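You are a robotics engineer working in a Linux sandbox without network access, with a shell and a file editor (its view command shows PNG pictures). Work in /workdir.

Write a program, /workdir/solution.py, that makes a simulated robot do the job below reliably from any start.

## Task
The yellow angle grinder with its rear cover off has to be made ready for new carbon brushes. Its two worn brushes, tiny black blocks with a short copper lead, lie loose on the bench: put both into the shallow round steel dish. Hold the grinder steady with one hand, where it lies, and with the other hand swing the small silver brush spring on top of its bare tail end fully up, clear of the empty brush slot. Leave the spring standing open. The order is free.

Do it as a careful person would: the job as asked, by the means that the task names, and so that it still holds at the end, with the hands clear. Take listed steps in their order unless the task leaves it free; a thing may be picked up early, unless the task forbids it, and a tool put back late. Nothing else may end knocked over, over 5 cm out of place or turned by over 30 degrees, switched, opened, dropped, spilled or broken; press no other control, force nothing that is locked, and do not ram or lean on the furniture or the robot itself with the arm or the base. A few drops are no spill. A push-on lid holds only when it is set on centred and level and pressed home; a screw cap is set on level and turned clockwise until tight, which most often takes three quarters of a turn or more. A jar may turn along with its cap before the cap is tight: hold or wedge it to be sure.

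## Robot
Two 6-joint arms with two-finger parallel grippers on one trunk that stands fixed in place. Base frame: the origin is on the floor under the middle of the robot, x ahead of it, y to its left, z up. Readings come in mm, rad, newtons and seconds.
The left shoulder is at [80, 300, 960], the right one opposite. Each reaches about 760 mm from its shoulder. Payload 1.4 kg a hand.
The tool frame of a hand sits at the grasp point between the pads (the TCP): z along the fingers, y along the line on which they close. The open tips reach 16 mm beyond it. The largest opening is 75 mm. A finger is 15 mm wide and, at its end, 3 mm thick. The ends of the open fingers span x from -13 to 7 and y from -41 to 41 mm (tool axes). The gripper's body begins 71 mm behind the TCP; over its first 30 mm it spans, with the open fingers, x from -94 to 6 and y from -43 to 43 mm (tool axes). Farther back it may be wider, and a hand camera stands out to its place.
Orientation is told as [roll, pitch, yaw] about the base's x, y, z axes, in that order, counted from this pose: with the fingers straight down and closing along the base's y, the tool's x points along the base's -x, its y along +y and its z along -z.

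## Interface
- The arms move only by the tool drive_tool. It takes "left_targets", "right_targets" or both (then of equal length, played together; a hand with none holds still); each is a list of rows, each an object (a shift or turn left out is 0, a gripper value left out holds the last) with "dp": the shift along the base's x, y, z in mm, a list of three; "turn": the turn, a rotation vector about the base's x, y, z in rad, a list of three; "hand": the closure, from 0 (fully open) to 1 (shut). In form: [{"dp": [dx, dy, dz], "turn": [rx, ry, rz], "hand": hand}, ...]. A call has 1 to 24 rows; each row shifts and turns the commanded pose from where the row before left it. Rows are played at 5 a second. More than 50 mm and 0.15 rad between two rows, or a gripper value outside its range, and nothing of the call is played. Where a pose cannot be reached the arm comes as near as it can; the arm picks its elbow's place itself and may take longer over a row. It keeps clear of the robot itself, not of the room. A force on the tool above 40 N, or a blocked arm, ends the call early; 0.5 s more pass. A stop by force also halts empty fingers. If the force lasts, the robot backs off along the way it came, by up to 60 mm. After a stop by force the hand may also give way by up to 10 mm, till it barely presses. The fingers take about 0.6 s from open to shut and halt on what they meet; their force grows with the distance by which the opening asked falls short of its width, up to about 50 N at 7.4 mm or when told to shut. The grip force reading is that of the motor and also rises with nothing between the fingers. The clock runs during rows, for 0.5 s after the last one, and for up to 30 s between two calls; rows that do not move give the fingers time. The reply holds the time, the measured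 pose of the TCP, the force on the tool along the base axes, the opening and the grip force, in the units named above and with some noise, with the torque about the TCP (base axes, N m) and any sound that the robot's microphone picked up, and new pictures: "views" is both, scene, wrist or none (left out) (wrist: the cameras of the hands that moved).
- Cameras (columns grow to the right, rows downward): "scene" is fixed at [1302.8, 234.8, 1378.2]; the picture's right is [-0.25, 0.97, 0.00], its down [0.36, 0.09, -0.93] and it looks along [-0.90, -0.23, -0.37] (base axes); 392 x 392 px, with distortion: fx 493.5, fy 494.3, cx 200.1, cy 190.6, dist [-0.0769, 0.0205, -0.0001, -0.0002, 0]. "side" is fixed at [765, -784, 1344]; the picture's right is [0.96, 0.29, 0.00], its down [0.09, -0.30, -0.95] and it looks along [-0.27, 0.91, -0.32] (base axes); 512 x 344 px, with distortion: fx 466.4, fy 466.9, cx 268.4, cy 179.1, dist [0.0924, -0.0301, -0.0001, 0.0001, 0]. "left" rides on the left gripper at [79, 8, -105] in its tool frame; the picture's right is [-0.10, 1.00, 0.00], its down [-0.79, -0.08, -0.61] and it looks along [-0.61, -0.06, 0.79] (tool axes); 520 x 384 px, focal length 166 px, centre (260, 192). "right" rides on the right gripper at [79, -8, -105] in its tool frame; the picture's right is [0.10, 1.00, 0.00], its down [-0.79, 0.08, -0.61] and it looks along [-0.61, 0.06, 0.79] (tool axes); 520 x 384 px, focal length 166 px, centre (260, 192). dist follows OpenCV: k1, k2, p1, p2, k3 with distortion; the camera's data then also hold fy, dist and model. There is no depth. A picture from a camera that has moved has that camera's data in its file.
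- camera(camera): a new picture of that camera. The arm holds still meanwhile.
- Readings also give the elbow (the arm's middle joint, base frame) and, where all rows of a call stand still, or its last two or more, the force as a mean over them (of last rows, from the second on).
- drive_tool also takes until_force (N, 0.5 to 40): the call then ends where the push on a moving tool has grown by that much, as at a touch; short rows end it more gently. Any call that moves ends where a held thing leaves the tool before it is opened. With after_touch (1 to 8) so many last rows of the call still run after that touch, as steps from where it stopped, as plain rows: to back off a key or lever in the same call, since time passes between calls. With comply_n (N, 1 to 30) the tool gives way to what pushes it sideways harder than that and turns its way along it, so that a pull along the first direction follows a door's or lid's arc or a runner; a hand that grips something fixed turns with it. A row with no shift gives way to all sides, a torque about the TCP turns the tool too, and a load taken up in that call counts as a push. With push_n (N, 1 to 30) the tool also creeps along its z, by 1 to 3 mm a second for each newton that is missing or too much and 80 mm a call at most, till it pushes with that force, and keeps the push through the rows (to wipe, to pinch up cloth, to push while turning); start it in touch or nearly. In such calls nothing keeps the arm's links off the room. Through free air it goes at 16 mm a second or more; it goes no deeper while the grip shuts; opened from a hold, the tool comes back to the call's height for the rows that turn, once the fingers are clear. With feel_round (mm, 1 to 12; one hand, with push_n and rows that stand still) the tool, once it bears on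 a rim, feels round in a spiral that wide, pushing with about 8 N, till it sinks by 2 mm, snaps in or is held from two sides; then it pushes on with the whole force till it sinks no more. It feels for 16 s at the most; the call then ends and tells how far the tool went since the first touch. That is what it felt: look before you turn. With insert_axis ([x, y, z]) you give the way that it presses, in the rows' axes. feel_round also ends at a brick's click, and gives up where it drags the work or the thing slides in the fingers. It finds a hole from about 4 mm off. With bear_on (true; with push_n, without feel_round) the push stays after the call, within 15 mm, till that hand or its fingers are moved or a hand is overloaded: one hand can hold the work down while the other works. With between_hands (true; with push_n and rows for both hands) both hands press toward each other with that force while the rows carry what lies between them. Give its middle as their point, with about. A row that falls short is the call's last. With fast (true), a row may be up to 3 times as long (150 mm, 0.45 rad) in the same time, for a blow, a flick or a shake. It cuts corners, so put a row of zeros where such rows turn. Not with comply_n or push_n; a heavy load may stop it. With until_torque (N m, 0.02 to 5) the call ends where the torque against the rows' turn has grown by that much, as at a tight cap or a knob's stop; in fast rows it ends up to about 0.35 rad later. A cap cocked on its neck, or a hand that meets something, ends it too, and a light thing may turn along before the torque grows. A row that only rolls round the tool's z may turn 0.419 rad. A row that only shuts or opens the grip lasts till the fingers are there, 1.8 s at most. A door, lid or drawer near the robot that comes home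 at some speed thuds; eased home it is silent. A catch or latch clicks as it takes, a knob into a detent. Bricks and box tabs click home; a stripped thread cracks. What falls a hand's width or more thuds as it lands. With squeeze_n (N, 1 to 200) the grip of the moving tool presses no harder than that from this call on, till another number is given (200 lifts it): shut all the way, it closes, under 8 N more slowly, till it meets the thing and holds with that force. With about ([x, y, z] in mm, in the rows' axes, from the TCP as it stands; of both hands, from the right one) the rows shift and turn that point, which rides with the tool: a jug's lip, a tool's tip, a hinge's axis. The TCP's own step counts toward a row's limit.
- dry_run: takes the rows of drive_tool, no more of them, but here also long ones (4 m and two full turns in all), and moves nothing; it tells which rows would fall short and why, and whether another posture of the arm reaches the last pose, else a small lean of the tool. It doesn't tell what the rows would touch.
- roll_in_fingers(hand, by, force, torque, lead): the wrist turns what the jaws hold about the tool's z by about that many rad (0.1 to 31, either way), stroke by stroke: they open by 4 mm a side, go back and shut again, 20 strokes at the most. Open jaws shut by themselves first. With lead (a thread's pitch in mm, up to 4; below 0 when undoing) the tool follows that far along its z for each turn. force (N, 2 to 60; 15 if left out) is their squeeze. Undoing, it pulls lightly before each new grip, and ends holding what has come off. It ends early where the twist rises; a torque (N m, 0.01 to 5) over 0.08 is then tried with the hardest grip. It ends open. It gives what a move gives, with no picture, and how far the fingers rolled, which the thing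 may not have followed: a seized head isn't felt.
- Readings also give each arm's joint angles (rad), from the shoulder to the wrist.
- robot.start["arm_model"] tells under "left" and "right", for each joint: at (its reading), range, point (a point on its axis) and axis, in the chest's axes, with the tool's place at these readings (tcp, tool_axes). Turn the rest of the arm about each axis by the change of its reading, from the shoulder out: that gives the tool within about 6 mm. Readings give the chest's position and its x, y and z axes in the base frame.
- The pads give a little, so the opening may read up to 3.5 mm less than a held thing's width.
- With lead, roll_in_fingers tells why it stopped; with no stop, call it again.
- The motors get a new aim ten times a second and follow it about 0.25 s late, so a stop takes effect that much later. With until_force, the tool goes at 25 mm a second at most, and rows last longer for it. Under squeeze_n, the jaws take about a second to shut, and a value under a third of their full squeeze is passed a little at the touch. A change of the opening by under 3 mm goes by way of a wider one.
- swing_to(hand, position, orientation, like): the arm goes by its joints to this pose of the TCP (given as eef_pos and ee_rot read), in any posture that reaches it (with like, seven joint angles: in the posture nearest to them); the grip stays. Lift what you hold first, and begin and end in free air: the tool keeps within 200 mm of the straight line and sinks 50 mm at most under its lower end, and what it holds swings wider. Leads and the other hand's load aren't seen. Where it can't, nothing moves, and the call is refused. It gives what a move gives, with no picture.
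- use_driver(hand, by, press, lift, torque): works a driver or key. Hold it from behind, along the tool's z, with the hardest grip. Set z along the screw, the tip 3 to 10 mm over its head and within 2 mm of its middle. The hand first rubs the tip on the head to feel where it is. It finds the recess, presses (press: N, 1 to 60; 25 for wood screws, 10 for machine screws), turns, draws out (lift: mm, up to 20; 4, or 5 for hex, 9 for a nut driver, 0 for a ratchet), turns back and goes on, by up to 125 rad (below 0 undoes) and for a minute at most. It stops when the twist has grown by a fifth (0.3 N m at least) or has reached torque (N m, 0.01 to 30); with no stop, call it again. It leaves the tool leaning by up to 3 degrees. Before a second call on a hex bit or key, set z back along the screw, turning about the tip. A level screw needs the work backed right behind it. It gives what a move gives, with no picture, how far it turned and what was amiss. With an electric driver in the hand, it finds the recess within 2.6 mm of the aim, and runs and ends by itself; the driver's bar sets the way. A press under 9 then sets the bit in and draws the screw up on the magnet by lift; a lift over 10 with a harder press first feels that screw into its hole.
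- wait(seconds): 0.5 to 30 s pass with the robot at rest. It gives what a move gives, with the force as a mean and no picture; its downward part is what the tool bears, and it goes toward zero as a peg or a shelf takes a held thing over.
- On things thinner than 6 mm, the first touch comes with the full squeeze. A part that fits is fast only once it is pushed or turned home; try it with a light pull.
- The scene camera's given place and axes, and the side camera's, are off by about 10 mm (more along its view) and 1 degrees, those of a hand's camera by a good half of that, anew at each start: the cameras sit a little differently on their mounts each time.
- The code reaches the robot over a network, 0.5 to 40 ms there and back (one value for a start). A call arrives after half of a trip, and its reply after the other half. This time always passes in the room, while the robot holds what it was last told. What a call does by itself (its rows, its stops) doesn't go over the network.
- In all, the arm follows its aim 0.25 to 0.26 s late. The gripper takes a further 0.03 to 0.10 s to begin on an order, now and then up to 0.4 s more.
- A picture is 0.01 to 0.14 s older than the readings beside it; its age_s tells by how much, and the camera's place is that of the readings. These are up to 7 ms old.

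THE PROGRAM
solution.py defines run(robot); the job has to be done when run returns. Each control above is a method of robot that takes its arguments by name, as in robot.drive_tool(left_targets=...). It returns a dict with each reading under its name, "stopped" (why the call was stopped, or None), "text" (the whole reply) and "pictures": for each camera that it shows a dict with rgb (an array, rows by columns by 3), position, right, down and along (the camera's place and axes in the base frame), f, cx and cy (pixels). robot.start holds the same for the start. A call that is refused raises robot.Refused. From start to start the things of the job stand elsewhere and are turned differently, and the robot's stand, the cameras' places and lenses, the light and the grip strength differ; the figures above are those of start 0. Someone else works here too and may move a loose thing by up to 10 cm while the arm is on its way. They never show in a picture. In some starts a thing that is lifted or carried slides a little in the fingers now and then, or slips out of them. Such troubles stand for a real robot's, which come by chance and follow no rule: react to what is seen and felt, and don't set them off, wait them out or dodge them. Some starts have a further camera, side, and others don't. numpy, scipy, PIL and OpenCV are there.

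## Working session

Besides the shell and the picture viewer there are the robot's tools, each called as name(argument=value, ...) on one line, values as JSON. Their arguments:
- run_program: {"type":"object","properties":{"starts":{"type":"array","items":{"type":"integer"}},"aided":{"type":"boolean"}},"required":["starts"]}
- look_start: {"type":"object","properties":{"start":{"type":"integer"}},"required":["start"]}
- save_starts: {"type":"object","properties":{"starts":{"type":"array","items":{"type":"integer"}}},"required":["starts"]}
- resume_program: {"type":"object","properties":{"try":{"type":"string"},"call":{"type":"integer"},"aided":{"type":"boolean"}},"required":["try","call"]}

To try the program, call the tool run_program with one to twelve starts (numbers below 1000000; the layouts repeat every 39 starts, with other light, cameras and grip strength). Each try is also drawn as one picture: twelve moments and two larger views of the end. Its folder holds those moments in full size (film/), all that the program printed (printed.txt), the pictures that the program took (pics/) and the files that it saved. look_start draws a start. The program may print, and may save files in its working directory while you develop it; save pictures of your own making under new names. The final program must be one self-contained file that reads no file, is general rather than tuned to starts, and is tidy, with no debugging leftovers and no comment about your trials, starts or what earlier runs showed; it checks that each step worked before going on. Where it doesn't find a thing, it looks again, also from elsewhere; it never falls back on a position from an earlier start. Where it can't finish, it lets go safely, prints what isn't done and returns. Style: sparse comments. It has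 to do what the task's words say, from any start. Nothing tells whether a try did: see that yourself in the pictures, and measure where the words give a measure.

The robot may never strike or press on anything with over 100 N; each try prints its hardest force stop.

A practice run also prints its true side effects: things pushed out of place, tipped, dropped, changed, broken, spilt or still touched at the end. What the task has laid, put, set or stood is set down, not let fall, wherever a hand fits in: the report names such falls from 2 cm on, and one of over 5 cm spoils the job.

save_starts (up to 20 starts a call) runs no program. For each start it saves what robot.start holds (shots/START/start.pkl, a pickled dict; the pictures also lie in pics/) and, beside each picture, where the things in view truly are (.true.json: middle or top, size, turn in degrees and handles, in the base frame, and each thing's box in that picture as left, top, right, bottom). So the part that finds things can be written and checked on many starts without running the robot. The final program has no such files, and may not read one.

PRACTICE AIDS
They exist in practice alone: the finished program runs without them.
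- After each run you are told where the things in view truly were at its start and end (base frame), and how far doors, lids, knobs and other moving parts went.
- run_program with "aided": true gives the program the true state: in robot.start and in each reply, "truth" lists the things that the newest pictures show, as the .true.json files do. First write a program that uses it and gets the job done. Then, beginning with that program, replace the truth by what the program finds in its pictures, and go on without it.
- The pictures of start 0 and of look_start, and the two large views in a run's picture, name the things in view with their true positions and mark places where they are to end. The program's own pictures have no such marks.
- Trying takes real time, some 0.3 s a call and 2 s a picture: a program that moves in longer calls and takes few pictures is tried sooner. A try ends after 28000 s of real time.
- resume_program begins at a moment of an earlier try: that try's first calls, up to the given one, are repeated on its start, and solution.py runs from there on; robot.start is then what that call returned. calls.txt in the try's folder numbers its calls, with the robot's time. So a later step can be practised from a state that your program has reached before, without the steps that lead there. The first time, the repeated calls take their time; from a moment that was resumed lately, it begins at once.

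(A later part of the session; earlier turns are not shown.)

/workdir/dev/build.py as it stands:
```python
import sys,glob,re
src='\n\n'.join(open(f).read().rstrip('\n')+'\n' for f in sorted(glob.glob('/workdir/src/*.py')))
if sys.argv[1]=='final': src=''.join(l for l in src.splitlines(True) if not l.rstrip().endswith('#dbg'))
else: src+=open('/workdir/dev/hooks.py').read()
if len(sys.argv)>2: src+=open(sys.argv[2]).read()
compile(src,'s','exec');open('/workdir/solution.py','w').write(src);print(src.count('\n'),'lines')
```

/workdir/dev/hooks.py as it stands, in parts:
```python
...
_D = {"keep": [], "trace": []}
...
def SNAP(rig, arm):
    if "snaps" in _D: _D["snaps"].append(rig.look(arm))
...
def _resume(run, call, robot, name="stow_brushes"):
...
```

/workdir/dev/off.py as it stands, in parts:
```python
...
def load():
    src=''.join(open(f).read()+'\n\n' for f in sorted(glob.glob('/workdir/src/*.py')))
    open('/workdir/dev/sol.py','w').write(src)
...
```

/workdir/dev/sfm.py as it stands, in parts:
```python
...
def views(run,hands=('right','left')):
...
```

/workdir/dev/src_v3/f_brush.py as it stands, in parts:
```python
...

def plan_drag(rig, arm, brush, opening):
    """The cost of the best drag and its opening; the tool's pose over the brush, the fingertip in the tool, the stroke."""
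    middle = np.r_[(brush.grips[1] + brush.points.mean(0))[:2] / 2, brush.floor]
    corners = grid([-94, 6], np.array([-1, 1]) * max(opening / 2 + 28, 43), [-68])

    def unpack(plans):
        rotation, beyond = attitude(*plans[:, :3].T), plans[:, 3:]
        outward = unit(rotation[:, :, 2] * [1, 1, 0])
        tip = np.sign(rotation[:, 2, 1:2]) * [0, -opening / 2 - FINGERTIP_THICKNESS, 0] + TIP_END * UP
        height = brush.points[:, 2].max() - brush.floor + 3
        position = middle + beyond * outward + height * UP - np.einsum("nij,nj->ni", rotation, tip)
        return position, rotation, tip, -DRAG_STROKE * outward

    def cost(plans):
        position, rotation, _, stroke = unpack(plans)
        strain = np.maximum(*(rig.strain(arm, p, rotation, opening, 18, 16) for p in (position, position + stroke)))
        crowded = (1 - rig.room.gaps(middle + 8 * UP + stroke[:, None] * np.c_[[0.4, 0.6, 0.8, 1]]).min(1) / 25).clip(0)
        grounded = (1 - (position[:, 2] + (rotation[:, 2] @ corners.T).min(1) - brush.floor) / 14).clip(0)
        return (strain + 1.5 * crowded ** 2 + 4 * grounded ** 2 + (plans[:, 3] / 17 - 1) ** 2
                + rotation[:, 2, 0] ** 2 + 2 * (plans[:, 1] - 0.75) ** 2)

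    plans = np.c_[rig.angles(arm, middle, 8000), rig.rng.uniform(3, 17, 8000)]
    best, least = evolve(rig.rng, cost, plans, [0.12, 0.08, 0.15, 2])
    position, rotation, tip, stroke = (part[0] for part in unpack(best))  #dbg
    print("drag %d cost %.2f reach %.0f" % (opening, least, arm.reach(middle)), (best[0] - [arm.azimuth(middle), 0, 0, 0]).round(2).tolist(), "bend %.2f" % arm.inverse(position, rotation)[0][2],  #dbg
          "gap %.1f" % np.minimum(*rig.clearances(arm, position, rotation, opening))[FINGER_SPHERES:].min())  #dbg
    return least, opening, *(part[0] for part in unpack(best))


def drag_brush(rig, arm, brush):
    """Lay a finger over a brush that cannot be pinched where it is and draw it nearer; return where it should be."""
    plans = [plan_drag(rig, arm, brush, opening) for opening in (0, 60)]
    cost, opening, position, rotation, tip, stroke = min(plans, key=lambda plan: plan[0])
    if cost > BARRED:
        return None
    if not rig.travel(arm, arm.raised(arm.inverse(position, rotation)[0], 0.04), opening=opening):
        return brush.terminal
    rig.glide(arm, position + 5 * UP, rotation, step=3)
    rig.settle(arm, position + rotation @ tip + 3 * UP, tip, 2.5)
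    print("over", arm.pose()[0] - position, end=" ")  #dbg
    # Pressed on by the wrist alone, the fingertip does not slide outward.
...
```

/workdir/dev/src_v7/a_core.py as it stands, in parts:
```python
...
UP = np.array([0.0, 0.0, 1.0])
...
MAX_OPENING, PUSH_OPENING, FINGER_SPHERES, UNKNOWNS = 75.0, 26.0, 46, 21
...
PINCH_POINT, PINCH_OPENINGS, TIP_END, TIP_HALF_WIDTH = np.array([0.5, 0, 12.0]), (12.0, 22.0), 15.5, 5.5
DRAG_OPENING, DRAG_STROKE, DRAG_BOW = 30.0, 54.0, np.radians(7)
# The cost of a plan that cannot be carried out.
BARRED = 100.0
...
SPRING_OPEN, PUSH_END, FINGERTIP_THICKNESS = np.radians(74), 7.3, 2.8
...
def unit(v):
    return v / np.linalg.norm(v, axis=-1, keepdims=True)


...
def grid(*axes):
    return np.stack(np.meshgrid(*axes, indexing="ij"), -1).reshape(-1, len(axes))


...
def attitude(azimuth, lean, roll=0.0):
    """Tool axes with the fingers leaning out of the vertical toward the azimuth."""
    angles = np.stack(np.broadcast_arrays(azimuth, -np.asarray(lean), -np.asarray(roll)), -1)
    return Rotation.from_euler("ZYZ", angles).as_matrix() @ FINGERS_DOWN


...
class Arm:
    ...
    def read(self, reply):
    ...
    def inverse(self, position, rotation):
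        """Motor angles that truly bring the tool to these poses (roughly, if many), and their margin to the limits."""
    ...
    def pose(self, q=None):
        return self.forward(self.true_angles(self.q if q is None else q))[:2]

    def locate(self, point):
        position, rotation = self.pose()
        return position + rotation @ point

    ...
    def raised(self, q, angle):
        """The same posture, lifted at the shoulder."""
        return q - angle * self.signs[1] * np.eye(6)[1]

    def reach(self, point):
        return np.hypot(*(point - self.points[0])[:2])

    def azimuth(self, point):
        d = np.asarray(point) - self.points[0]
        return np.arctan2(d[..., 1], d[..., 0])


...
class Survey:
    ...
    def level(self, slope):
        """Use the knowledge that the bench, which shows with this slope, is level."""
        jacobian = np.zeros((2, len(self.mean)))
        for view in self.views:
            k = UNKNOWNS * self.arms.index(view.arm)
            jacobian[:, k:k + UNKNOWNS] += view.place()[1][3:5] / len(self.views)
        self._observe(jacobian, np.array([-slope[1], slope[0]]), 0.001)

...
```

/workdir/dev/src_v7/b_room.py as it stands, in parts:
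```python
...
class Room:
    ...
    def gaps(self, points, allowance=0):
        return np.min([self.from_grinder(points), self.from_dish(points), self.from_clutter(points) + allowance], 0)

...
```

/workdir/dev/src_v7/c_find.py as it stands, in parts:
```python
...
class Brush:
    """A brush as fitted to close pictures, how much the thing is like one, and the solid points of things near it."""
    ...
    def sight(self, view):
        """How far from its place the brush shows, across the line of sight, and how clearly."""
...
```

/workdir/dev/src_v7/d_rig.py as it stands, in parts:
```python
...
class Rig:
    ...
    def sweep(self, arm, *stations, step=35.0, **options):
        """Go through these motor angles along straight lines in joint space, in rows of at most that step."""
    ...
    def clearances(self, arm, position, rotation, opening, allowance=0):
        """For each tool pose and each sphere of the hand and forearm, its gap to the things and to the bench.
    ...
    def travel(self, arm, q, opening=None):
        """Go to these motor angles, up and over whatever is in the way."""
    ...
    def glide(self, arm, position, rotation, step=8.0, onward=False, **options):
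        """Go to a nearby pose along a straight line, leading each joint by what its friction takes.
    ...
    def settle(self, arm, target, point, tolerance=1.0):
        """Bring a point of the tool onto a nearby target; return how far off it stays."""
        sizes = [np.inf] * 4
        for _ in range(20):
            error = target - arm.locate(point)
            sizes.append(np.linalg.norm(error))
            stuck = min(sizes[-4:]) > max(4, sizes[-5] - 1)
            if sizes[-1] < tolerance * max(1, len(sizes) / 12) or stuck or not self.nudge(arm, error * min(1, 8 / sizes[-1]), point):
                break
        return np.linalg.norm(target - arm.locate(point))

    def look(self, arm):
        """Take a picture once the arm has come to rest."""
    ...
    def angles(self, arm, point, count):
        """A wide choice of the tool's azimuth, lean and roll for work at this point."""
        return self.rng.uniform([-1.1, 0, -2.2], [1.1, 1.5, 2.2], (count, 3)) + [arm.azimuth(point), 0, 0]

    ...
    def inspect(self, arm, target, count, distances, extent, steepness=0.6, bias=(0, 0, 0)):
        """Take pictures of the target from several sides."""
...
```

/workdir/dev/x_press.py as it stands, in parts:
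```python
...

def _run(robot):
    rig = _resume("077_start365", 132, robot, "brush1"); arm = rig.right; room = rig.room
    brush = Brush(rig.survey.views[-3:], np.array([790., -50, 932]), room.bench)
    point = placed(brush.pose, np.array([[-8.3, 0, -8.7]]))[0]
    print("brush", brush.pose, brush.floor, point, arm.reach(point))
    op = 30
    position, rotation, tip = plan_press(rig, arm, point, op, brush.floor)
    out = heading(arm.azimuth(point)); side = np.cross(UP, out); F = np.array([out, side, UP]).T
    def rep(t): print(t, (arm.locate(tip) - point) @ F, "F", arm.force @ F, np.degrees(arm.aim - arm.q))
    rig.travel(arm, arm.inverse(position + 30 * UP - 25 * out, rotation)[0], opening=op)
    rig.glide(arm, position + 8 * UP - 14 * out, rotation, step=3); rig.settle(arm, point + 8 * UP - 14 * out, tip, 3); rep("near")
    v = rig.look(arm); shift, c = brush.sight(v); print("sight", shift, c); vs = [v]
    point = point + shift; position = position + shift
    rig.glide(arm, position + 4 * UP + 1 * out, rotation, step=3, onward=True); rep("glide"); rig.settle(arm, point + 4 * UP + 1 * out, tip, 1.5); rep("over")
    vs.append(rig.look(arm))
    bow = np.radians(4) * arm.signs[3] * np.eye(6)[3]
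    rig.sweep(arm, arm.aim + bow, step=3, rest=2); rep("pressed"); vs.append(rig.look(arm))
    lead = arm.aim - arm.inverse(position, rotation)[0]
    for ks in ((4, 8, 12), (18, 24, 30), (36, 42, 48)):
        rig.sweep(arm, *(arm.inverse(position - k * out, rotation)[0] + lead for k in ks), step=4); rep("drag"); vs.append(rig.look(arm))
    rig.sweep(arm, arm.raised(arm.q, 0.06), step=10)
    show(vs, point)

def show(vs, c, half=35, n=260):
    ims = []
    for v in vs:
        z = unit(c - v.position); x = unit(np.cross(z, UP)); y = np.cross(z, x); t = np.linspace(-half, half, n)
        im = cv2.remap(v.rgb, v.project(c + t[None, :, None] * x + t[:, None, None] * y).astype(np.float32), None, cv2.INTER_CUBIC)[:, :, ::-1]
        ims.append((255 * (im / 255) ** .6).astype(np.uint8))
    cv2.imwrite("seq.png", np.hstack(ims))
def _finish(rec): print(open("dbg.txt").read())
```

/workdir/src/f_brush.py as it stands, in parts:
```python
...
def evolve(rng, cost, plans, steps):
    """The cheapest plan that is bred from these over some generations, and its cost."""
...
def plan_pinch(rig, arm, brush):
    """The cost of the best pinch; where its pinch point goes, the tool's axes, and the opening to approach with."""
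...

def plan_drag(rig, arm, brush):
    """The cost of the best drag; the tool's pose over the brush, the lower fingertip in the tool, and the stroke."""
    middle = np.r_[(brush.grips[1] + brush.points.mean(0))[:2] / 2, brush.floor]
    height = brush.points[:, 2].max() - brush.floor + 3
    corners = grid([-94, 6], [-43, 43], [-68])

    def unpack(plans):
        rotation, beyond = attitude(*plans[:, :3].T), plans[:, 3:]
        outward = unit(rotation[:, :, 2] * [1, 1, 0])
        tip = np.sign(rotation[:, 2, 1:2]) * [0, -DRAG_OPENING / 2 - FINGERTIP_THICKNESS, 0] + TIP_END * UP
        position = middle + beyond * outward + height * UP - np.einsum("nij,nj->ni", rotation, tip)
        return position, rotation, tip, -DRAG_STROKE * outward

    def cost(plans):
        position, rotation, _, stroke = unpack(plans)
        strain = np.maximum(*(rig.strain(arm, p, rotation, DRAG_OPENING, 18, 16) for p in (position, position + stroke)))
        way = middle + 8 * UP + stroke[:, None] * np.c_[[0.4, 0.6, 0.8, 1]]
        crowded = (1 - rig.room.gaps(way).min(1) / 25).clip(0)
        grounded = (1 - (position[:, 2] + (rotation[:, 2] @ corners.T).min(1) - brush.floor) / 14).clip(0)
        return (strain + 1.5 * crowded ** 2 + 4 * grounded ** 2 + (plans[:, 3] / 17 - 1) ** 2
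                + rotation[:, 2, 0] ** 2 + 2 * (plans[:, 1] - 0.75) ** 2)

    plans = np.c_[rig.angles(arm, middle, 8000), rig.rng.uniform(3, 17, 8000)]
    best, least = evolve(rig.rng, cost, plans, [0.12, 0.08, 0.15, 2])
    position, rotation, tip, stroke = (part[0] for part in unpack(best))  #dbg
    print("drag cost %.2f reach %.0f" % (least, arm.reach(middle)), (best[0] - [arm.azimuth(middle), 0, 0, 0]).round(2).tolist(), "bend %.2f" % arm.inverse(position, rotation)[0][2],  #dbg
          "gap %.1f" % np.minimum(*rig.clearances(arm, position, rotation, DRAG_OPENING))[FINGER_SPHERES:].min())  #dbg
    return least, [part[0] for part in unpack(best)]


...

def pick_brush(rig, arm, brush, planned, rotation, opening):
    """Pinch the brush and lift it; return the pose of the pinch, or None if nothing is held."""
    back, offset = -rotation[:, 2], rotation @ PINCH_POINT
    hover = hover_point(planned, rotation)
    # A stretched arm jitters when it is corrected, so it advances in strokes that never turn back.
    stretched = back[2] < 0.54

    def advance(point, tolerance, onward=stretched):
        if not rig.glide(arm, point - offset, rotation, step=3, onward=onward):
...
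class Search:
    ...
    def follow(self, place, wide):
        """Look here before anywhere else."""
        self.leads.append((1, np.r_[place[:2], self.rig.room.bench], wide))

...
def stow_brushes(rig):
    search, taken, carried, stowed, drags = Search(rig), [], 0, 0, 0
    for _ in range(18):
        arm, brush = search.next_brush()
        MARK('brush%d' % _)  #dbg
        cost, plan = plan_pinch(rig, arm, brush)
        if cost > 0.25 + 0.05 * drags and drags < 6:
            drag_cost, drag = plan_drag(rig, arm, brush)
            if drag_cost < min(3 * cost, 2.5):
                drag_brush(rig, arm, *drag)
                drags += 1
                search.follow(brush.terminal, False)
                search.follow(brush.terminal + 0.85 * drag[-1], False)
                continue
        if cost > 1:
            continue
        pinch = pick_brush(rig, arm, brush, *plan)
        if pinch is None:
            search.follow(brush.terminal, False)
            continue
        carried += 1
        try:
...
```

View /workdir/runs/081_start365/seq.png

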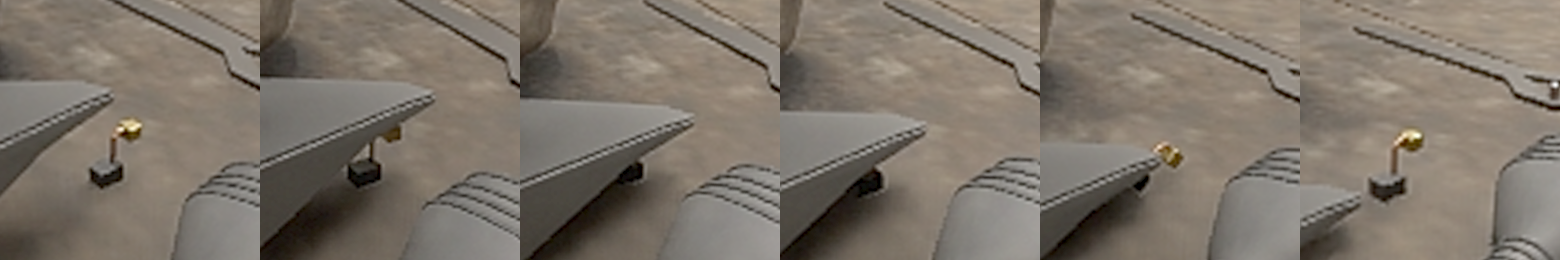

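```bash
cd /workdir; python - <<'E'
p='src/f_brush.py';s=open(p).read()
a=s.index('def plan_drag');b=s.index('def pick_brush')
s=s[:a]+'''def plan_drag(rig, arm, brush, opening):
    """The cost of the best drag; the lower fingertip in the tool, where it comes to rest, the tool's axes and the stroke."""
    middle = np.r_[(brush.grips[1] + brush.points.mean(0))[:2] / 2, brush.floor]
    outline, corners = brush.points - middle, grid([-94, 6], [-43, 43], [-68])

    def unpack(plans):
        rotation, beyond = attitude(*plans[:, :3].T), plans[:, 3:]
        outward, slope = unit(rotation[:, :, 2] * [1, 1, 0]), np.tan((FINGER_LEVEL - plans[:, 1:2]).clip(0, 1))
        height = (outline[:, 2] - slope * (beyond - outward @ outline.T).clip(0)).max(1).clip(1)
        tip = np.sign(rotation[:, 2, 1:2]) * [0, -opening / 2 - FINGERTIP_THICKNESS, 0] + TIP_END * UP
        return tip, middle + beyond * outward + np.outer(height, UP), rotation, -DRAG_STROKE * outward

    def cost(plans):
        tip, rest, rotation, stroke = unpack(plans)
        position = rest - np.einsum("nij,nj->ni", rotation, tip)
        strain = np.maximum(*(rig.strain(arm, p, rotation, opening, 18, 16) for p in (position, position + stroke)))
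        way = middle + 8 * UP + stroke[:, None] * np.c_[[0.4, 0.6, 0.8, 1]]
        crowded = (1 - rig.room.gaps(way).min(1) / 25).clip(0)
        grounded = (1 - (position[:, 2] + (rotation[:, 2] @ corners.T).min(1) - brush.floor) / 14).clip(0)
        return (strain + 1.5 * crowded ** 2 + 4 * grounded ** 2 + 4 * (plans[:, 3] / 17 - 1) ** 2
                + 3 * rotation[:, 2, 0] ** 2 + 2 * (plans[:, 1] - 0.75) ** 2)

    plans = np.c_[rig.angles(arm, middle, 8000), rig.rng.uniform(8, 17, 8000)]
    best, least = evolve(rig.rng, cost, plans, [0.12, 0.08, 0.15, 2])
    tip, rest, rotation, stroke = (part[0] for part in unpack(best))  #dbg
    position = rest - rotation @ tip  #dbg
    print("drag cost %.2f open %.0f reach %.0f" % (least, opening, arm.reach(middle)), (best[0] - [arm.azimuth(middle), 0, 0, 0]).round(2).tolist(), "bend %.2f" % arm.inverse(position, rotation)[0][2],  #dbg
          "gap %.1f height %.1f" % (np.minimum(*rig.clearances(arm, position, rotation, opening))[FINGER_SPHERES:].min(), rest[2] - brush.floor))  #dbg
    return least, [opening] + [part[0] for part in unpack(best)]


def drag_brush(rig, arm, brush, opening, tip, rest, rotation, stroke):
    """Lay a finger lightly over the far side of a brush and draw it nearer."""
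    over = (brush.points[:, 2].max() - rest[2] + 6) * UP - rotation @ tip
    if not rig.travel(arm, arm.inverse(rest + over + 24 * UP + 0.6 * stroke, rotation)[0], opening=opening):
        return
    rig.glide(arm, rest + over + 6 * UP + 0.5 * stroke, rotation, step=3)
    shift, clarity = brush.sight(rig.look(arm))
    print("sight", shift, "%.2f" % clarity, end=" ")  #dbg
    rest = rest + shift * (clarity > 0.7)
    rig.glide(arm, rest + over, rotation, step=3, onward=True)
    print("over", arm.locate(tip) - rest, end=" ")  #dbg
    SNAP(rig, arm)  #dbg
    if rotation[2, 2] < -0.4:
        rig.settle(arm, rest + 2 * UP, tip, 2.5)

    # Pressed on hard or by the whole arm, the fingertip would topple the brush outward.
    bow = arm.signs[3] * np.eye(6)[3] / 240
    for _ in range(5):
        high = arm.locate(tip)[2] - rest[2]
        if high < 0.3 or not rig.sweep(arm, arm.aim + (0.6 * high + 0.7) * bow, step=3):
            break
    print("on", arm.locate(tip) - rest, _, end=" ")  #dbg
    SNAP(rig, arm)  #dbg
    shares = np.linspace(0, 1, 15)
    path = np.array([arm.inverse(rest + share * stroke - rotation @ tip, rotation)[0] for share in shares])
    rig.sweep(arm, *(arm.aim + path - path[0] + np.outer(shares * DRAG_SINK, bow))[1:], step=5)
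    print("dragged", arm.locate(tip) - rest, arm.force, np.degrees(arm.aim - arm.q))  #dbg
    SNAP(rig, arm)  #dbg
    rig.sweep(arm, arm.raised(arm.q, 0.06), step=10)


'''+s[b:]
s=s.replace("""            drag_cost, drag = plan_drag(rig, arm, brush)
            if drag_cost < min(3 * cost, 2.5):
                drag_brush(rig, arm, *drag)
                drags += 1
                search.follow(brush.terminal, False)
                search.follow(brush.terminal + 0.85 * drag[-1], False)
""","""            drag_cost, drag = min((plan_drag(rig, arm, brush, opening) for opening in DRAG_OPENINGS), key=lambda p: p[0])
            if drag_cost < min(3.3 * cost, 2.5):
                drag_brush(rig, arm, brush, *drag)
                drags += 1
                search.follow(brush.terminal + 0.4 * drag[-1], False)
""")
open(p,'w').write(s)
p='src/a_core.py';s=open(p).read()
s=s.replace("DRAG_OPENING, DRAG_STROKE, DRAG_BOW = 30.0, 54.0, np.radians(7)\n","DRAG_OPENINGS, DRAG_STROKE, DRAG_SINK = (30.0, 65.0), 54.0, 16.0\n# The lean at which the back of the lower finger lies level.\nFINGER_LEVEL = 1.45\n")
open(p,'w').write(s)
s=open('dev/x_press.py').read()
b=s.index('def show')
open('dev/x_loop.py','w').write('''
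def _run(robot):
    RUN = ("077_start365", 132) if abs(robot.start["time_s"] - _pk.load(open("/workdir/runs/077_start365/log.pkl", "rb"))[0][132]["time_s"]) < 1 else ("077_start404", 125)
    rig = _resume(*RUN, robot, "brush1"); arm = rig.right; room = rig.room
    brush = Brush(rig.survey.views[-3:], np.array([790., -50, 932]), room.bench); _D["snaps"] = []; c = brush.terminal - [20, 7, 0]
    for k in range(5):
        cost, plan = plan_pinch(rig, arm, brush)
        if cost < 0.25 + 0.05 * k:
            print(pick_brush(rig, arm, brush, *plan) is not None); break
        drag_cost, drag = min((plan_drag(rig, arm, brush, opening) for opening in DRAG_OPENINGS), key=lambda p: p[0])
        if drag_cost > 2.5: break
        drag_brush(rig, arm, brush, *drag)
        place = brush.terminal + 0.4 * drag[-1]
        brush = Brush(rig.inspect(arm, np.r_[place[:2], room.bench], 3, (80, 260), 30), place, room.bench); print("\\n>>", brush.terminal, np.degrees(brush.pose[3:]), arm.reach(brush.terminal))
    show(_D["snaps"], c, 45, 200)
'''+s[b:].replace('np.hstack(ims))','np.vstack([np.hstack((ims + [ims[0] * 0] * 6)[k:k + 6]) for k in range(0, len(ims), 6)]))'))
E
python dev/build.py dev dev/x_loop.py
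```

```text
1787 lines
```

resume_program(try="077_start365", call=132)

```text
start 365: the program crashed; ended at 202 s after 0 calls; force stops 0; side effects: none; picture: runs/082_start365/film.png
truly, at the start (base frame, mm): worn carbon brush middle [787.0, -50.0, 927.0], turned 13.0 degrees; steel parts dish middle [720.0, 68.0, 941.0], turned 4.0 degrees; used carbon brush middle [700.0, -76.0, 927.0], turned -90.0 degrees; angle grinder middle [581.0, 182.0, 959.0], turned 0.0 degrees; worn grinding disc middle [580.0, 298.0, 938.0], turned -90.0 degrees; disc guard middle [590.0, 269.0, 940.0], turned to -0.0 degrees (shut -40.0, open 40.0); rear cover middle [580.0, -241.0, 950.0], turned 1.0 degrees; cover screw middle [569.0, -408.0, 923.0], turned -140.0 degrees; spindle lock button middle [570.0, 257.0, 1002.0], slid to -0.0 (shut 0.0, open 4.0); solder spool middle [559.0, 442.0, 938.0], turned -90.0 degrees; grinder switch middle [615.0, 171.0, 963.0], slid to -0.0 (shut 0.0, open 12.0); cross-head screwdriver middle [569.0, -63.0, 928.0], turned -66.0 degrees; grinder cord middle [679.0, -331.0, 929.0]; tape lock slider middle [649.0, 434.0, 937.0], slid to 0.0 (shut 0.0, open 6.0); tape hook middle [653.0, 448.0, 937.0], slid to -0.0 (shut 0.0, open 48.0); tape measure middle [685.0, 431.0, 937.0], turned -87.0 degrees
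truly, at the end (base frame, mm): worn carbon brush middle [787.0, -50.0, 927.0], turned 13.0 degrees; steel parts dish middle [720.0, 68.0, 941.0], turned 4.0 degrees; used carbon brush middle [717.0, 61.0, 937.0], turned -75.0 degrees; angle grinder middle [581.0, 182.0, 959.0], turned 0.0 degrees; cross-head screwdriver middle [569.0, -62.0, 928.0], turned -67.0 degrees; grinder plug middle [790.0, -109.0, 933.0], turned -70.0 degrees; spindle lock button middle [570.0, 257.0, 1002.0], slid to -0.0 (shut 0.0, open 4.0); guard clamp lever middle [559.0, 321.0, 955.0], turned to -0.0 degrees (shut 0.0, open 70.0); grinder switch middle [615.0, 171.0, 963.0], slid to -0.0 (shut 0.0, open 12.0); worn grinding disc middle [580.0, 298.0, 938.0], turned -90.0 degrees; pin spanner middle [869.0, 57.0, 924.0], turned -84.0 degrees; disc guard middle [590.0, 269.0, 940.0], turned to -0.0 degrees (shut -40.0, open 40.0); rear cover middle [580.0, -240.0, 950.0], turned 2.0 degrees; combination pliers handle middle [803.0, -216.0, 929.0], turned to 0.0 degrees (shut 0.0, open 32.0); solder spool middle [559.0, 442.0, 938.0], turned -90.0 degrees; combination pliers middle [818.0, -243.0, 929.0], turned 178.0 degrees
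truly, parts that move: disc guard turns from -40 (shut) to 40 (open) degrees: -0 at the start, -0 to -0 on the way, -0 at the end; spindle lock button slides from 0 (shut) to 4 (open) mm: -0 at the start, -0 to -0 on the way, -0 at the end; grinder switch slides from 0 (shut) to 12 (open) mm: -0 at the start, -0 to -0 on the way, -0 at the end; tape lock slider slides from 0 (shut) to 6 (open) mm: 0 at the start, 0 to 0 on the way, 0 at the end; tape hook slides from 0 (shut) to 48 (open) mm: -0 at the start, -0 to -0 on the way, -0 at the end; guard clamp lever turns from 0 (shut) to 70 (open) degrees: -0 at the start, -0 to -0 on the way, -0 at the end; combination pliers handle turns from 0 (shut) to 32 (open) degrees: 0 at the start, 0 to 0 on the way, 0 at the end
drags 0 leads 0 pinches 0 shut  releases 0 hold  pushes  watch 

Traceback (most recent call last):
  File "solution.py", line 1727, in run
    with contextlib.redirect_stdout(out): _run(rec)
                                          ~~~~^^^^^
  File "solution.py", line 1767, in _run
    RUN = ("077_start365", 132) if abs(robot.start["time_s"] - _pk.load(open("/workdir/runs/077_start365/log.pkl", "rb"))[0][132]["time_s"]) < 1 else ("077_start404", 125)
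                                                               ~~~~~~~~~~~~~~~~~~~~~~~~~~~~~~~~~~~~~~~~~~~~~~~~~~~~~~~~~~~~~~~~~~^^^^^^^^^^
KeyError: 'time_s'
```

View /workdir/runs/082_start365/seq.png

```text
The path /workdir/runs/082_start365/seq.png does not exist. Please provide a valid path.
```

```bash
cd /workdir; sed -i 's/abs(robot.start\["time_s"\] - \(.*\)\[132\]\["time_s"\]) < 1/np.abs(np.array(robot.start["right_eef_pos"]) - \1[132]["right_eef_pos"]).max() < 3/' dev/x_loop.py; python dev/build.py dev dev/x_loop.py
```

```text
1787 lines
```

resume_program(try="077_start365", call=132)

```text
start 365: the program crashed; ended at 202 s after 0 calls; force stops 0; side effects: none; picture: runs/083_start365/film.png
truly, at the start (base frame, mm): worn carbon brush middle [787.0, -50.0, 927.0], turned 13.0 degrees; steel parts dish middle [720.0, 68.0, 941.0], turned 4.0 degrees; used carbon brush middle [700.0, -76.0, 927.0], turned -90.0 degrees; angle grinder middle [581.0, 182.0, 959.0], turned 0.0 degrees; worn grinding disc middle [580.0, 298.0, 938.0], turned -90.0 degrees; disc guard middle [590.0, 269.0, 940.0], turned to -0.0 degrees (shut -40.0, open 40.0); rear cover middle [580.0, -241.0, 950.0], turned 1.0 degrees; cover screw middle [569.0, -408.0, 923.0], turned -140.0 degrees; spindle lock button middle [570.0, 257.0, 1002.0], slid to -0.0 (shut 0.0, open 4.0); solder spool middle [559.0, 442.0, 938.0], turned -90.0 degrees; grinder switch middle [615.0, 171.0, 963.0], slid to -0.0 (shut 0.0, open 12.0); cross-head screwdriver middle [569.0, -63.0, 928.0], turned -66.0 degrees; grinder cord middle [679.0, -331.0, 929.0]; tape lock slider middle [649.0, 434.0, 937.0], slid to 0.0 (shut 0.0, open 6.0); tape hook middle [653.0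, 448.0, 937.0], slid to -0.0 (shut 0.0, open 48.0); tape measure middle [685.0, 431.0, 937.0], turned -87.0 degrees
truly, at the end (base frame, mm): worn carbon brush middle [787.0, -50.0, 927.0], turned 13.0 degrees; steel parts dish middle [720.0, 68.0, 941.0], turned 4.0 degrees; used carbon brush middle [717.0, 61.0, 937.0], turned -75.0 degrees; angle grinder middle [581.0, 182.0, 959.0], turned 0.0 degrees; cross-head screwdriver middle [569.0, -62.0, 928.0], turned -67.0 degrees; grinder plug middle [790.0, -109.0, 933.0], turned -70.0 degrees; spindle lock button middle [570.0, 257.0, 1002.0], slid to -0.0 (shut 0.0, open 4.0); guard clamp lever middle [559.0, 321.0, 955.0], turned to -0.0 degrees (shut 0.0, open 70.0); grinder switch middle [615.0, 171.0, 963.0], slid to -0.0 (shut 0.0, open 12.0); worn grinding disc middle [580.0, 298.0, 938.0], turned -90.0 degrees; pin spanner middle [869.0, 57.0, 924.0], turned -84.0 degrees; disc guard middle [590.0, 269.0, 940.0], turned to -0.0 degrees (shut -40.0, open 40.0); rear cover middle [580.0, -240.0, 950.0], turned 2.0 degrees; combination pliers handle middle [803.0, -216.0, 929.0], turned to 0.0 degrees (shut 0.0, open 32.0); solder spool middle [559.0, 442.0, 938.0], turned -90.0 degrees; combination pliers middle [818.0, -243.0, 929.0], turned 178.0 degrees
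truly, parts that move: disc guard turns from -40 (shut) to 40 (open) degrees: -0 at the start, -0 to -0 on the way, -0 at the end; spindle lock button slides from 0 (shut) to 4 (open) mm: -0 at the start, -0 to -0 on the way, -0 at the end; grinder switch slides from 0 (shut) to 12 (open) mm: -0 at the start, -0 to -0 on the way, -0 at the end; tape lock slider slides from 0 (shut) to 6 (open) mm: 0 at the start, 0 to 0 on the way, 0 at the end; tape hook slides from 0 (shut) to 48 (open) mm: -0 at the start, -0 to -0 on the way, -0 at the end; guard clamp lever turns from 0 (shut) to 70 (open) degrees: -0 at the start, -0 to -0 on the way, -0 at the end; combination pliers handle turns from 0 (shut) to 32 (open) degrees: 0 at the start, 0 to 0 on the way, 0 at the end
drags 0 leads 0 pinches 0 shut  releases 0 hold  pushes  watch 

Traceback (most recent call last):
  File "solution.py", line 1727, in run
    with contextlib.redirect_stdout(out): _run(rec)
                                          ~~~~^^^^^
  File "solution.py", line 1767, in _run
    RUN = ("077_start365", 132) if np.abs(np.array(robot.start["right_eef_pos"]) - _pk.load(open("/workdir/runs/077_start365/log.pkl", "rb"))[0][132]["right_eef_pos"]).max() < 3 else ("077_start404", 125)
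                                                                                   ~~~~~~~~~~~~~~~~~~~~~~~~~~~~~~~~~~~~~~~~~~~~~~~~~~~~~~~~~~~~~~~~~~^^^^^^^^^^^^^^^^^
KeyError: 'right_eef_pos'
```

View /workdir/runs/083_start365/seq.png

```text
The path /workdir/runs/083_start365/seq.png does not exist. Please provide a valid path.
```

```bash
cd /workdir; sed -i 's/^    RUN = .*/    RUN = ("077_start365", 132)/' dev/x_loop.py; python dev/build.py dev dev/x_loop.py
```

```text
1787 lines
```

resume_program(try="077_start365", call=132)

```text
start 365: the program ran to its end; ended at 334 s after 79 calls; force stops 0; side effects: none; picture: runs/084_start365/film.png
truly, at the start (base frame, mm): worn carbon brush middle [787.0, -50.0, 927.0], turned 13.0 degrees; steel parts dish middle [720.0, 68.0, 941.0], turned 4.0 degrees; used carbon brush middle [700.0, -76.0, 927.0], turned -90.0 degrees; angle grinder middle [581.0, 182.0, 959.0], turned 0.0 degrees; worn grinding disc middle [580.0, 298.0, 938.0], turned -90.0 degrees; disc guard middle [590.0, 269.0, 940.0], turned to -0.0 degrees (shut -40.0, open 40.0); rear cover middle [580.0, -241.0, 950.0], turned 1.0 degrees; cover screw middle [569.0, -408.0, 923.0], turned -140.0 degrees; spindle lock button middle [570.0, 257.0, 1002.0], slid to -0.0 (shut 0.0, open 4.0); solder spool middle [559.0, 442.0, 938.0], turned -90.0 degrees; grinder switch middle [615.0, 171.0, 963.0], slid to -0.0 (shut 0.0, open 12.0); cross-head screwdriver middle [569.0, -63.0, 928.0], turned -66.0 degrees; grinder cord middle [679.0, -331.0, 929.0]; tape lock slider middle [649.0, 434.0, 937.0], slid to 0.0 (shut 0.0, open 6.0); tape hook middle [653.0, 448.0, 937.0], slid to -0.0 (shut 0.0, open 48.0); tape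 measure middle [685.0, 431.0, 937.0], turned -87.0 degrees
truly, at the end (base frame, mm): worn carbon brush middle [746.0, -44.0, 923.0], turned 59.0 degrees; steel parts dish middle [720.0, 68.0, 941.0], turned 4.0 degrees; used carbon brush middle [717.0, 61.0, 937.0], turned -75.0 degrees; angle grinder middle [581.0, 182.0, 959.0], turned 1.0 degrees; grinder plug middle [790.0, -109.0, 933.0], turned -70.0 degrees; cross-head screwdriver middle [573.0, -61.0, 928.0], turned -65.0 degrees; combination pliers handle middle [803.0, -216.0, 929.0], turned to 0.0 degrees (shut 0.0, open 32.0); spindle lock button middle [570.0, 257.0, 1002.0], slid to -0.0 (shut 0.0, open 4.0); combination pliers middle [818.0, -243.0, 929.0], turned 178.0 degrees; pin spanner middle [869.0, 57.0, 924.0], turned -84.0 degrees; guard clamp lever middle [559.0, 321.0, 955.0], turned to -0.0 degrees (shut 0.0, open 70.0); rear cover middle [581.0, -236.0, 951.0], turned 1.0 degrees; worn grinding disc middle [580.0, 298.0, 938.0], turned -90.0 degrees; disc guard middle [590.0, 269.0, 940.0], turned to -0.0 degrees (shut -40.0, open 40.0); solder spool middle [559.0, 442.0, 938.0], turned -90.0 degrees; insulating tape middle [800.0, -320.0, 929.0], turned -90.0 degrees
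truly, parts that move: disc guard turns from -40 (shut) to 40 (open) degrees: -0 at the start, -0 to -0 on the way, -0 at the end; spindle lock button slides from 0 (shut) to 4 (open) mm: -0 at the start, -0 to -0 on the way, -0 at the end; grinder switch slides from 0 (shut) to 12 (open) mm: -0 at the start, -0 to -0 on the way, -0 at the end; tape lock slider slides from 0 (shut) to 6 (open) mm: 0 at the start, 0 to 0 on the way, 0 at the end; tape hook slides from 0 (shut) to 48 (open) mm: -0 at the start, -0 to -0 on the way, -0 at the end; guard clamp lever turns from 0 (shut) to 70 (open) degrees: -0 at the start, -0 to -0 on the way, -0 at the end; combination pliers handle turns from 0 (shut) to 32 (open) degrees: 0 at the start, 0 to 0 on the way, 0 at the end; upper brush spring turns from 0 (shut) to 80 (open) degrees: 0 at the start, 0 to 0 on the way, 0 at the end
drags 2 leads 0 pinches 3 shut 0.0 releases 0 hold  pushes  watch 
[0.45 bulk 0.03 copper 0.26 block 1.00] gold 0.26 pinch cost 0.57 lean 1.26 tilt -0.87 open 13 bend 0.44 gap 3.9 [ 3.2 -1.2  0.4] others 9
drag cost 1.47 open 30 reach 767 [0.26, 1.29, -1.57, 13.0] bend 0.44 gap 12.4 height 12.8
drag cost 1.05 open 65 reach 767 [0.24, 1.4, -1.6, 15.36] bend 0.62 gap 15.2 height 13.2
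sight [0.  0.  0.1] 1.62 over [ 2.1 -3.7  9.1] on [-0.  -4.3 -0.6] 2 dragged [-46.6 -24.2  -4.8] [ 5.1  3.2 -0.2] [-0.3 -0.2  1.2  3.1 -0.4 -0.4]
[0.44 bulk 0.01 copper 0.16 block 0.98] gold 0.40 
>> [783.  -53.7 918.7] [322.5   0.  -90. ] 763.8707456389526
pinch cost 1.51 lean 1.13 tilt -0.75 open 12 bend 0.43 gap 4.9 [ 7.  -3.5 15.2] others 2
drag cost 1.15 open 30 reach 753 [0.21, 1.18, -1.57, 13.32] bend 0.44 gap 14.3 height 3.7
drag cost 0.69 open 65 reach 753 [0.21, 1.3, -1.6, 16.28] bend 0.65 gap 16.5 height 3.4
sight [-0.5  0.5  0.4] 1.07 over [-0.3  2.6  6.9] on [-2.6  2.8  0.8] 4 dragged [-51.2 -17.1  -3.6] [7.5 3.9 0.8] [-0.4 -0.1  1.4  3.2 -0.1  0.1]
[0.42 bulk 0.00 copper 0.26 block 0.99] gold 0.44 
>> [752.1 -64.9 928.8] [13.2  0.   0. ] 731.01785314518
pinch cost 0.19 lean 1.08 tilt 0.73 open 20 bend 0.64 gap 7.2 [3.8 0.4 1. ] others 0
sight [-0.3 -0.1 -0.9] 1.51 [-0.2 -0.2 -0.9] 1.42 [-2.   2.8 -1.9] [-1.3  0.9  0.1] shut 0.0 lifted 19.6
False
```

View /workdir/runs/084_start365/seq.png

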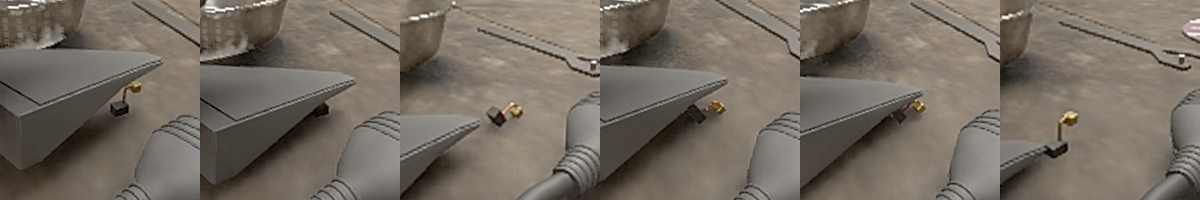

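```bash
cd /workdir; cat > dev/pstat.py <<'E'
import glob,re,numpy as np
R=[]
for f in sorted(glob.glob('/workdir/runs/*/dbg.txt')):
    n=int(f.split('/')[-2][:3])
    if n<58: continue
    L=open(f).read().split('\n')
    for i,l in enumerate(L):
        m=re.search(r'pinch cost (\S+) lean (\S+) tilt (\S+) open (\S+) bend (\S+) gap (\S+) (\[.*\])',l)
        if not m: continue
        j=i+1
        while j<len(L) and L[j].startswith('drag cost'): j+=1
        if j<len(L) and 'lifted' in L[j]:
            sh=re.findall(r'shut (\S+)',L[j]); lf=float(L[j].split('lifted')[1])
            ok=bool(sh) and float(sh[-1])>1.2 and 1.2<lf<9
            R.append((float(m[1]),ok,bool(sh),f.split('/')[-2],m[2],m[3],m[5],m[7],L[i-1][-22:] if 'close' in L[i-1] else L[i-2][-22:]))
for a,b in ((0,.03),(.03,.06),(.06,.1),(.1,.15),(.15,.25),(.25,2)):
    r=[x for x in R if a<=x[0]<b];print(a,b,len(r),sum(x[1] for x in r),'shut',sum(x[2] for x in r))
for x in sorted(R):
    if .09<=x[0]<.5 or (not x[1] and x[0]<.09): print(*x)
E
python dev/pstat.py
```

```text
0 0.03 97 94 shut 95
0.03 0.06 13 12 shut 13
0.06 0.1 3 1 shut 1
0.1 0.15 2 0 shut 1
0.15 0.25 4 1 shut 3
0.25 2 3 0 shut 3
0.0 False False 067_start441 0.78 0.02 0.91 [-1.3 -0.  -3.9] .6] u [271.   0.   0.]
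0.0 False False 073_start343 0.75 0.00 0.99 [-1.6  0.  -4.9] .9] w [332.   0.   0.]
0.01 False True 072_start336 0.48 -0.31 0.92 [-0.5 -0.2 -3.1]  -1.3] w [87.  0.  0.]
0.05 False True 067_start441 0.35 -0.02 1.02 [ 3.2 -0.1  0.5] .4] w [188.   0.  90.]
0.06 False False 064_start283 0.44 -0.01 1.25 [-4.5  0.1  0.7] .6] u [  7. 225.   0.]
0.07 False False 064_start283 0.16 -0.14 1.07 [3.5 0.7 0.8] . ] u [175.  30.   0.]
0.11 False True 067_start441 0.62 0.13 0.75 [ 3.9 -0.1  1.2] .7] u [230.   0. -90.]
0.12 False False 064_start283 0.86 -0.34 0.62 [ 2.7 -0.5  0.1] .9] w [283.  30.   0.]
0.15 True True 071_start333 1.13 -0.90 0.55 [ 1.7 -0.1 -0.1] .4] w [246.   0.   0.]
0.16 False False 064_start283 0.88 -0.39 0.63 [3.3 0.1 0.6] .2] w [108. 255.   0.]
0.16 False True 064_start283 0.79 0.13 1.73 [4.8 0.4 2.1] .9] u [231.   0.  90.]
0.19 False True 084_start365 1.08 0.73 0.64 [3.8 0.4 1. ] block 0.99] gold 0.44 
```

```bash
cd /workdir; python - <<'E'
p='src/f_brush.py';s=open(p).read()
s=s.replace("if cost > 0.25 + 0.05 * drags and drags < 6:","if cost > 0.1 + 0.15 * brush.leaning + 0.02 * drags and drags < 8:")
s=s.replace("if drag_cost < min(3.3 * cost, 2.5):","if drag_cost < min(0.3 + 2 * cost, 3):")
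s=s.replace("    for _ in range(18):\n        arm, brush","    for _ in range(20):\n        arm, brush")
open(p,'w').write(s)
E
python dev/build.py dev
```

```text
1764 lines
```

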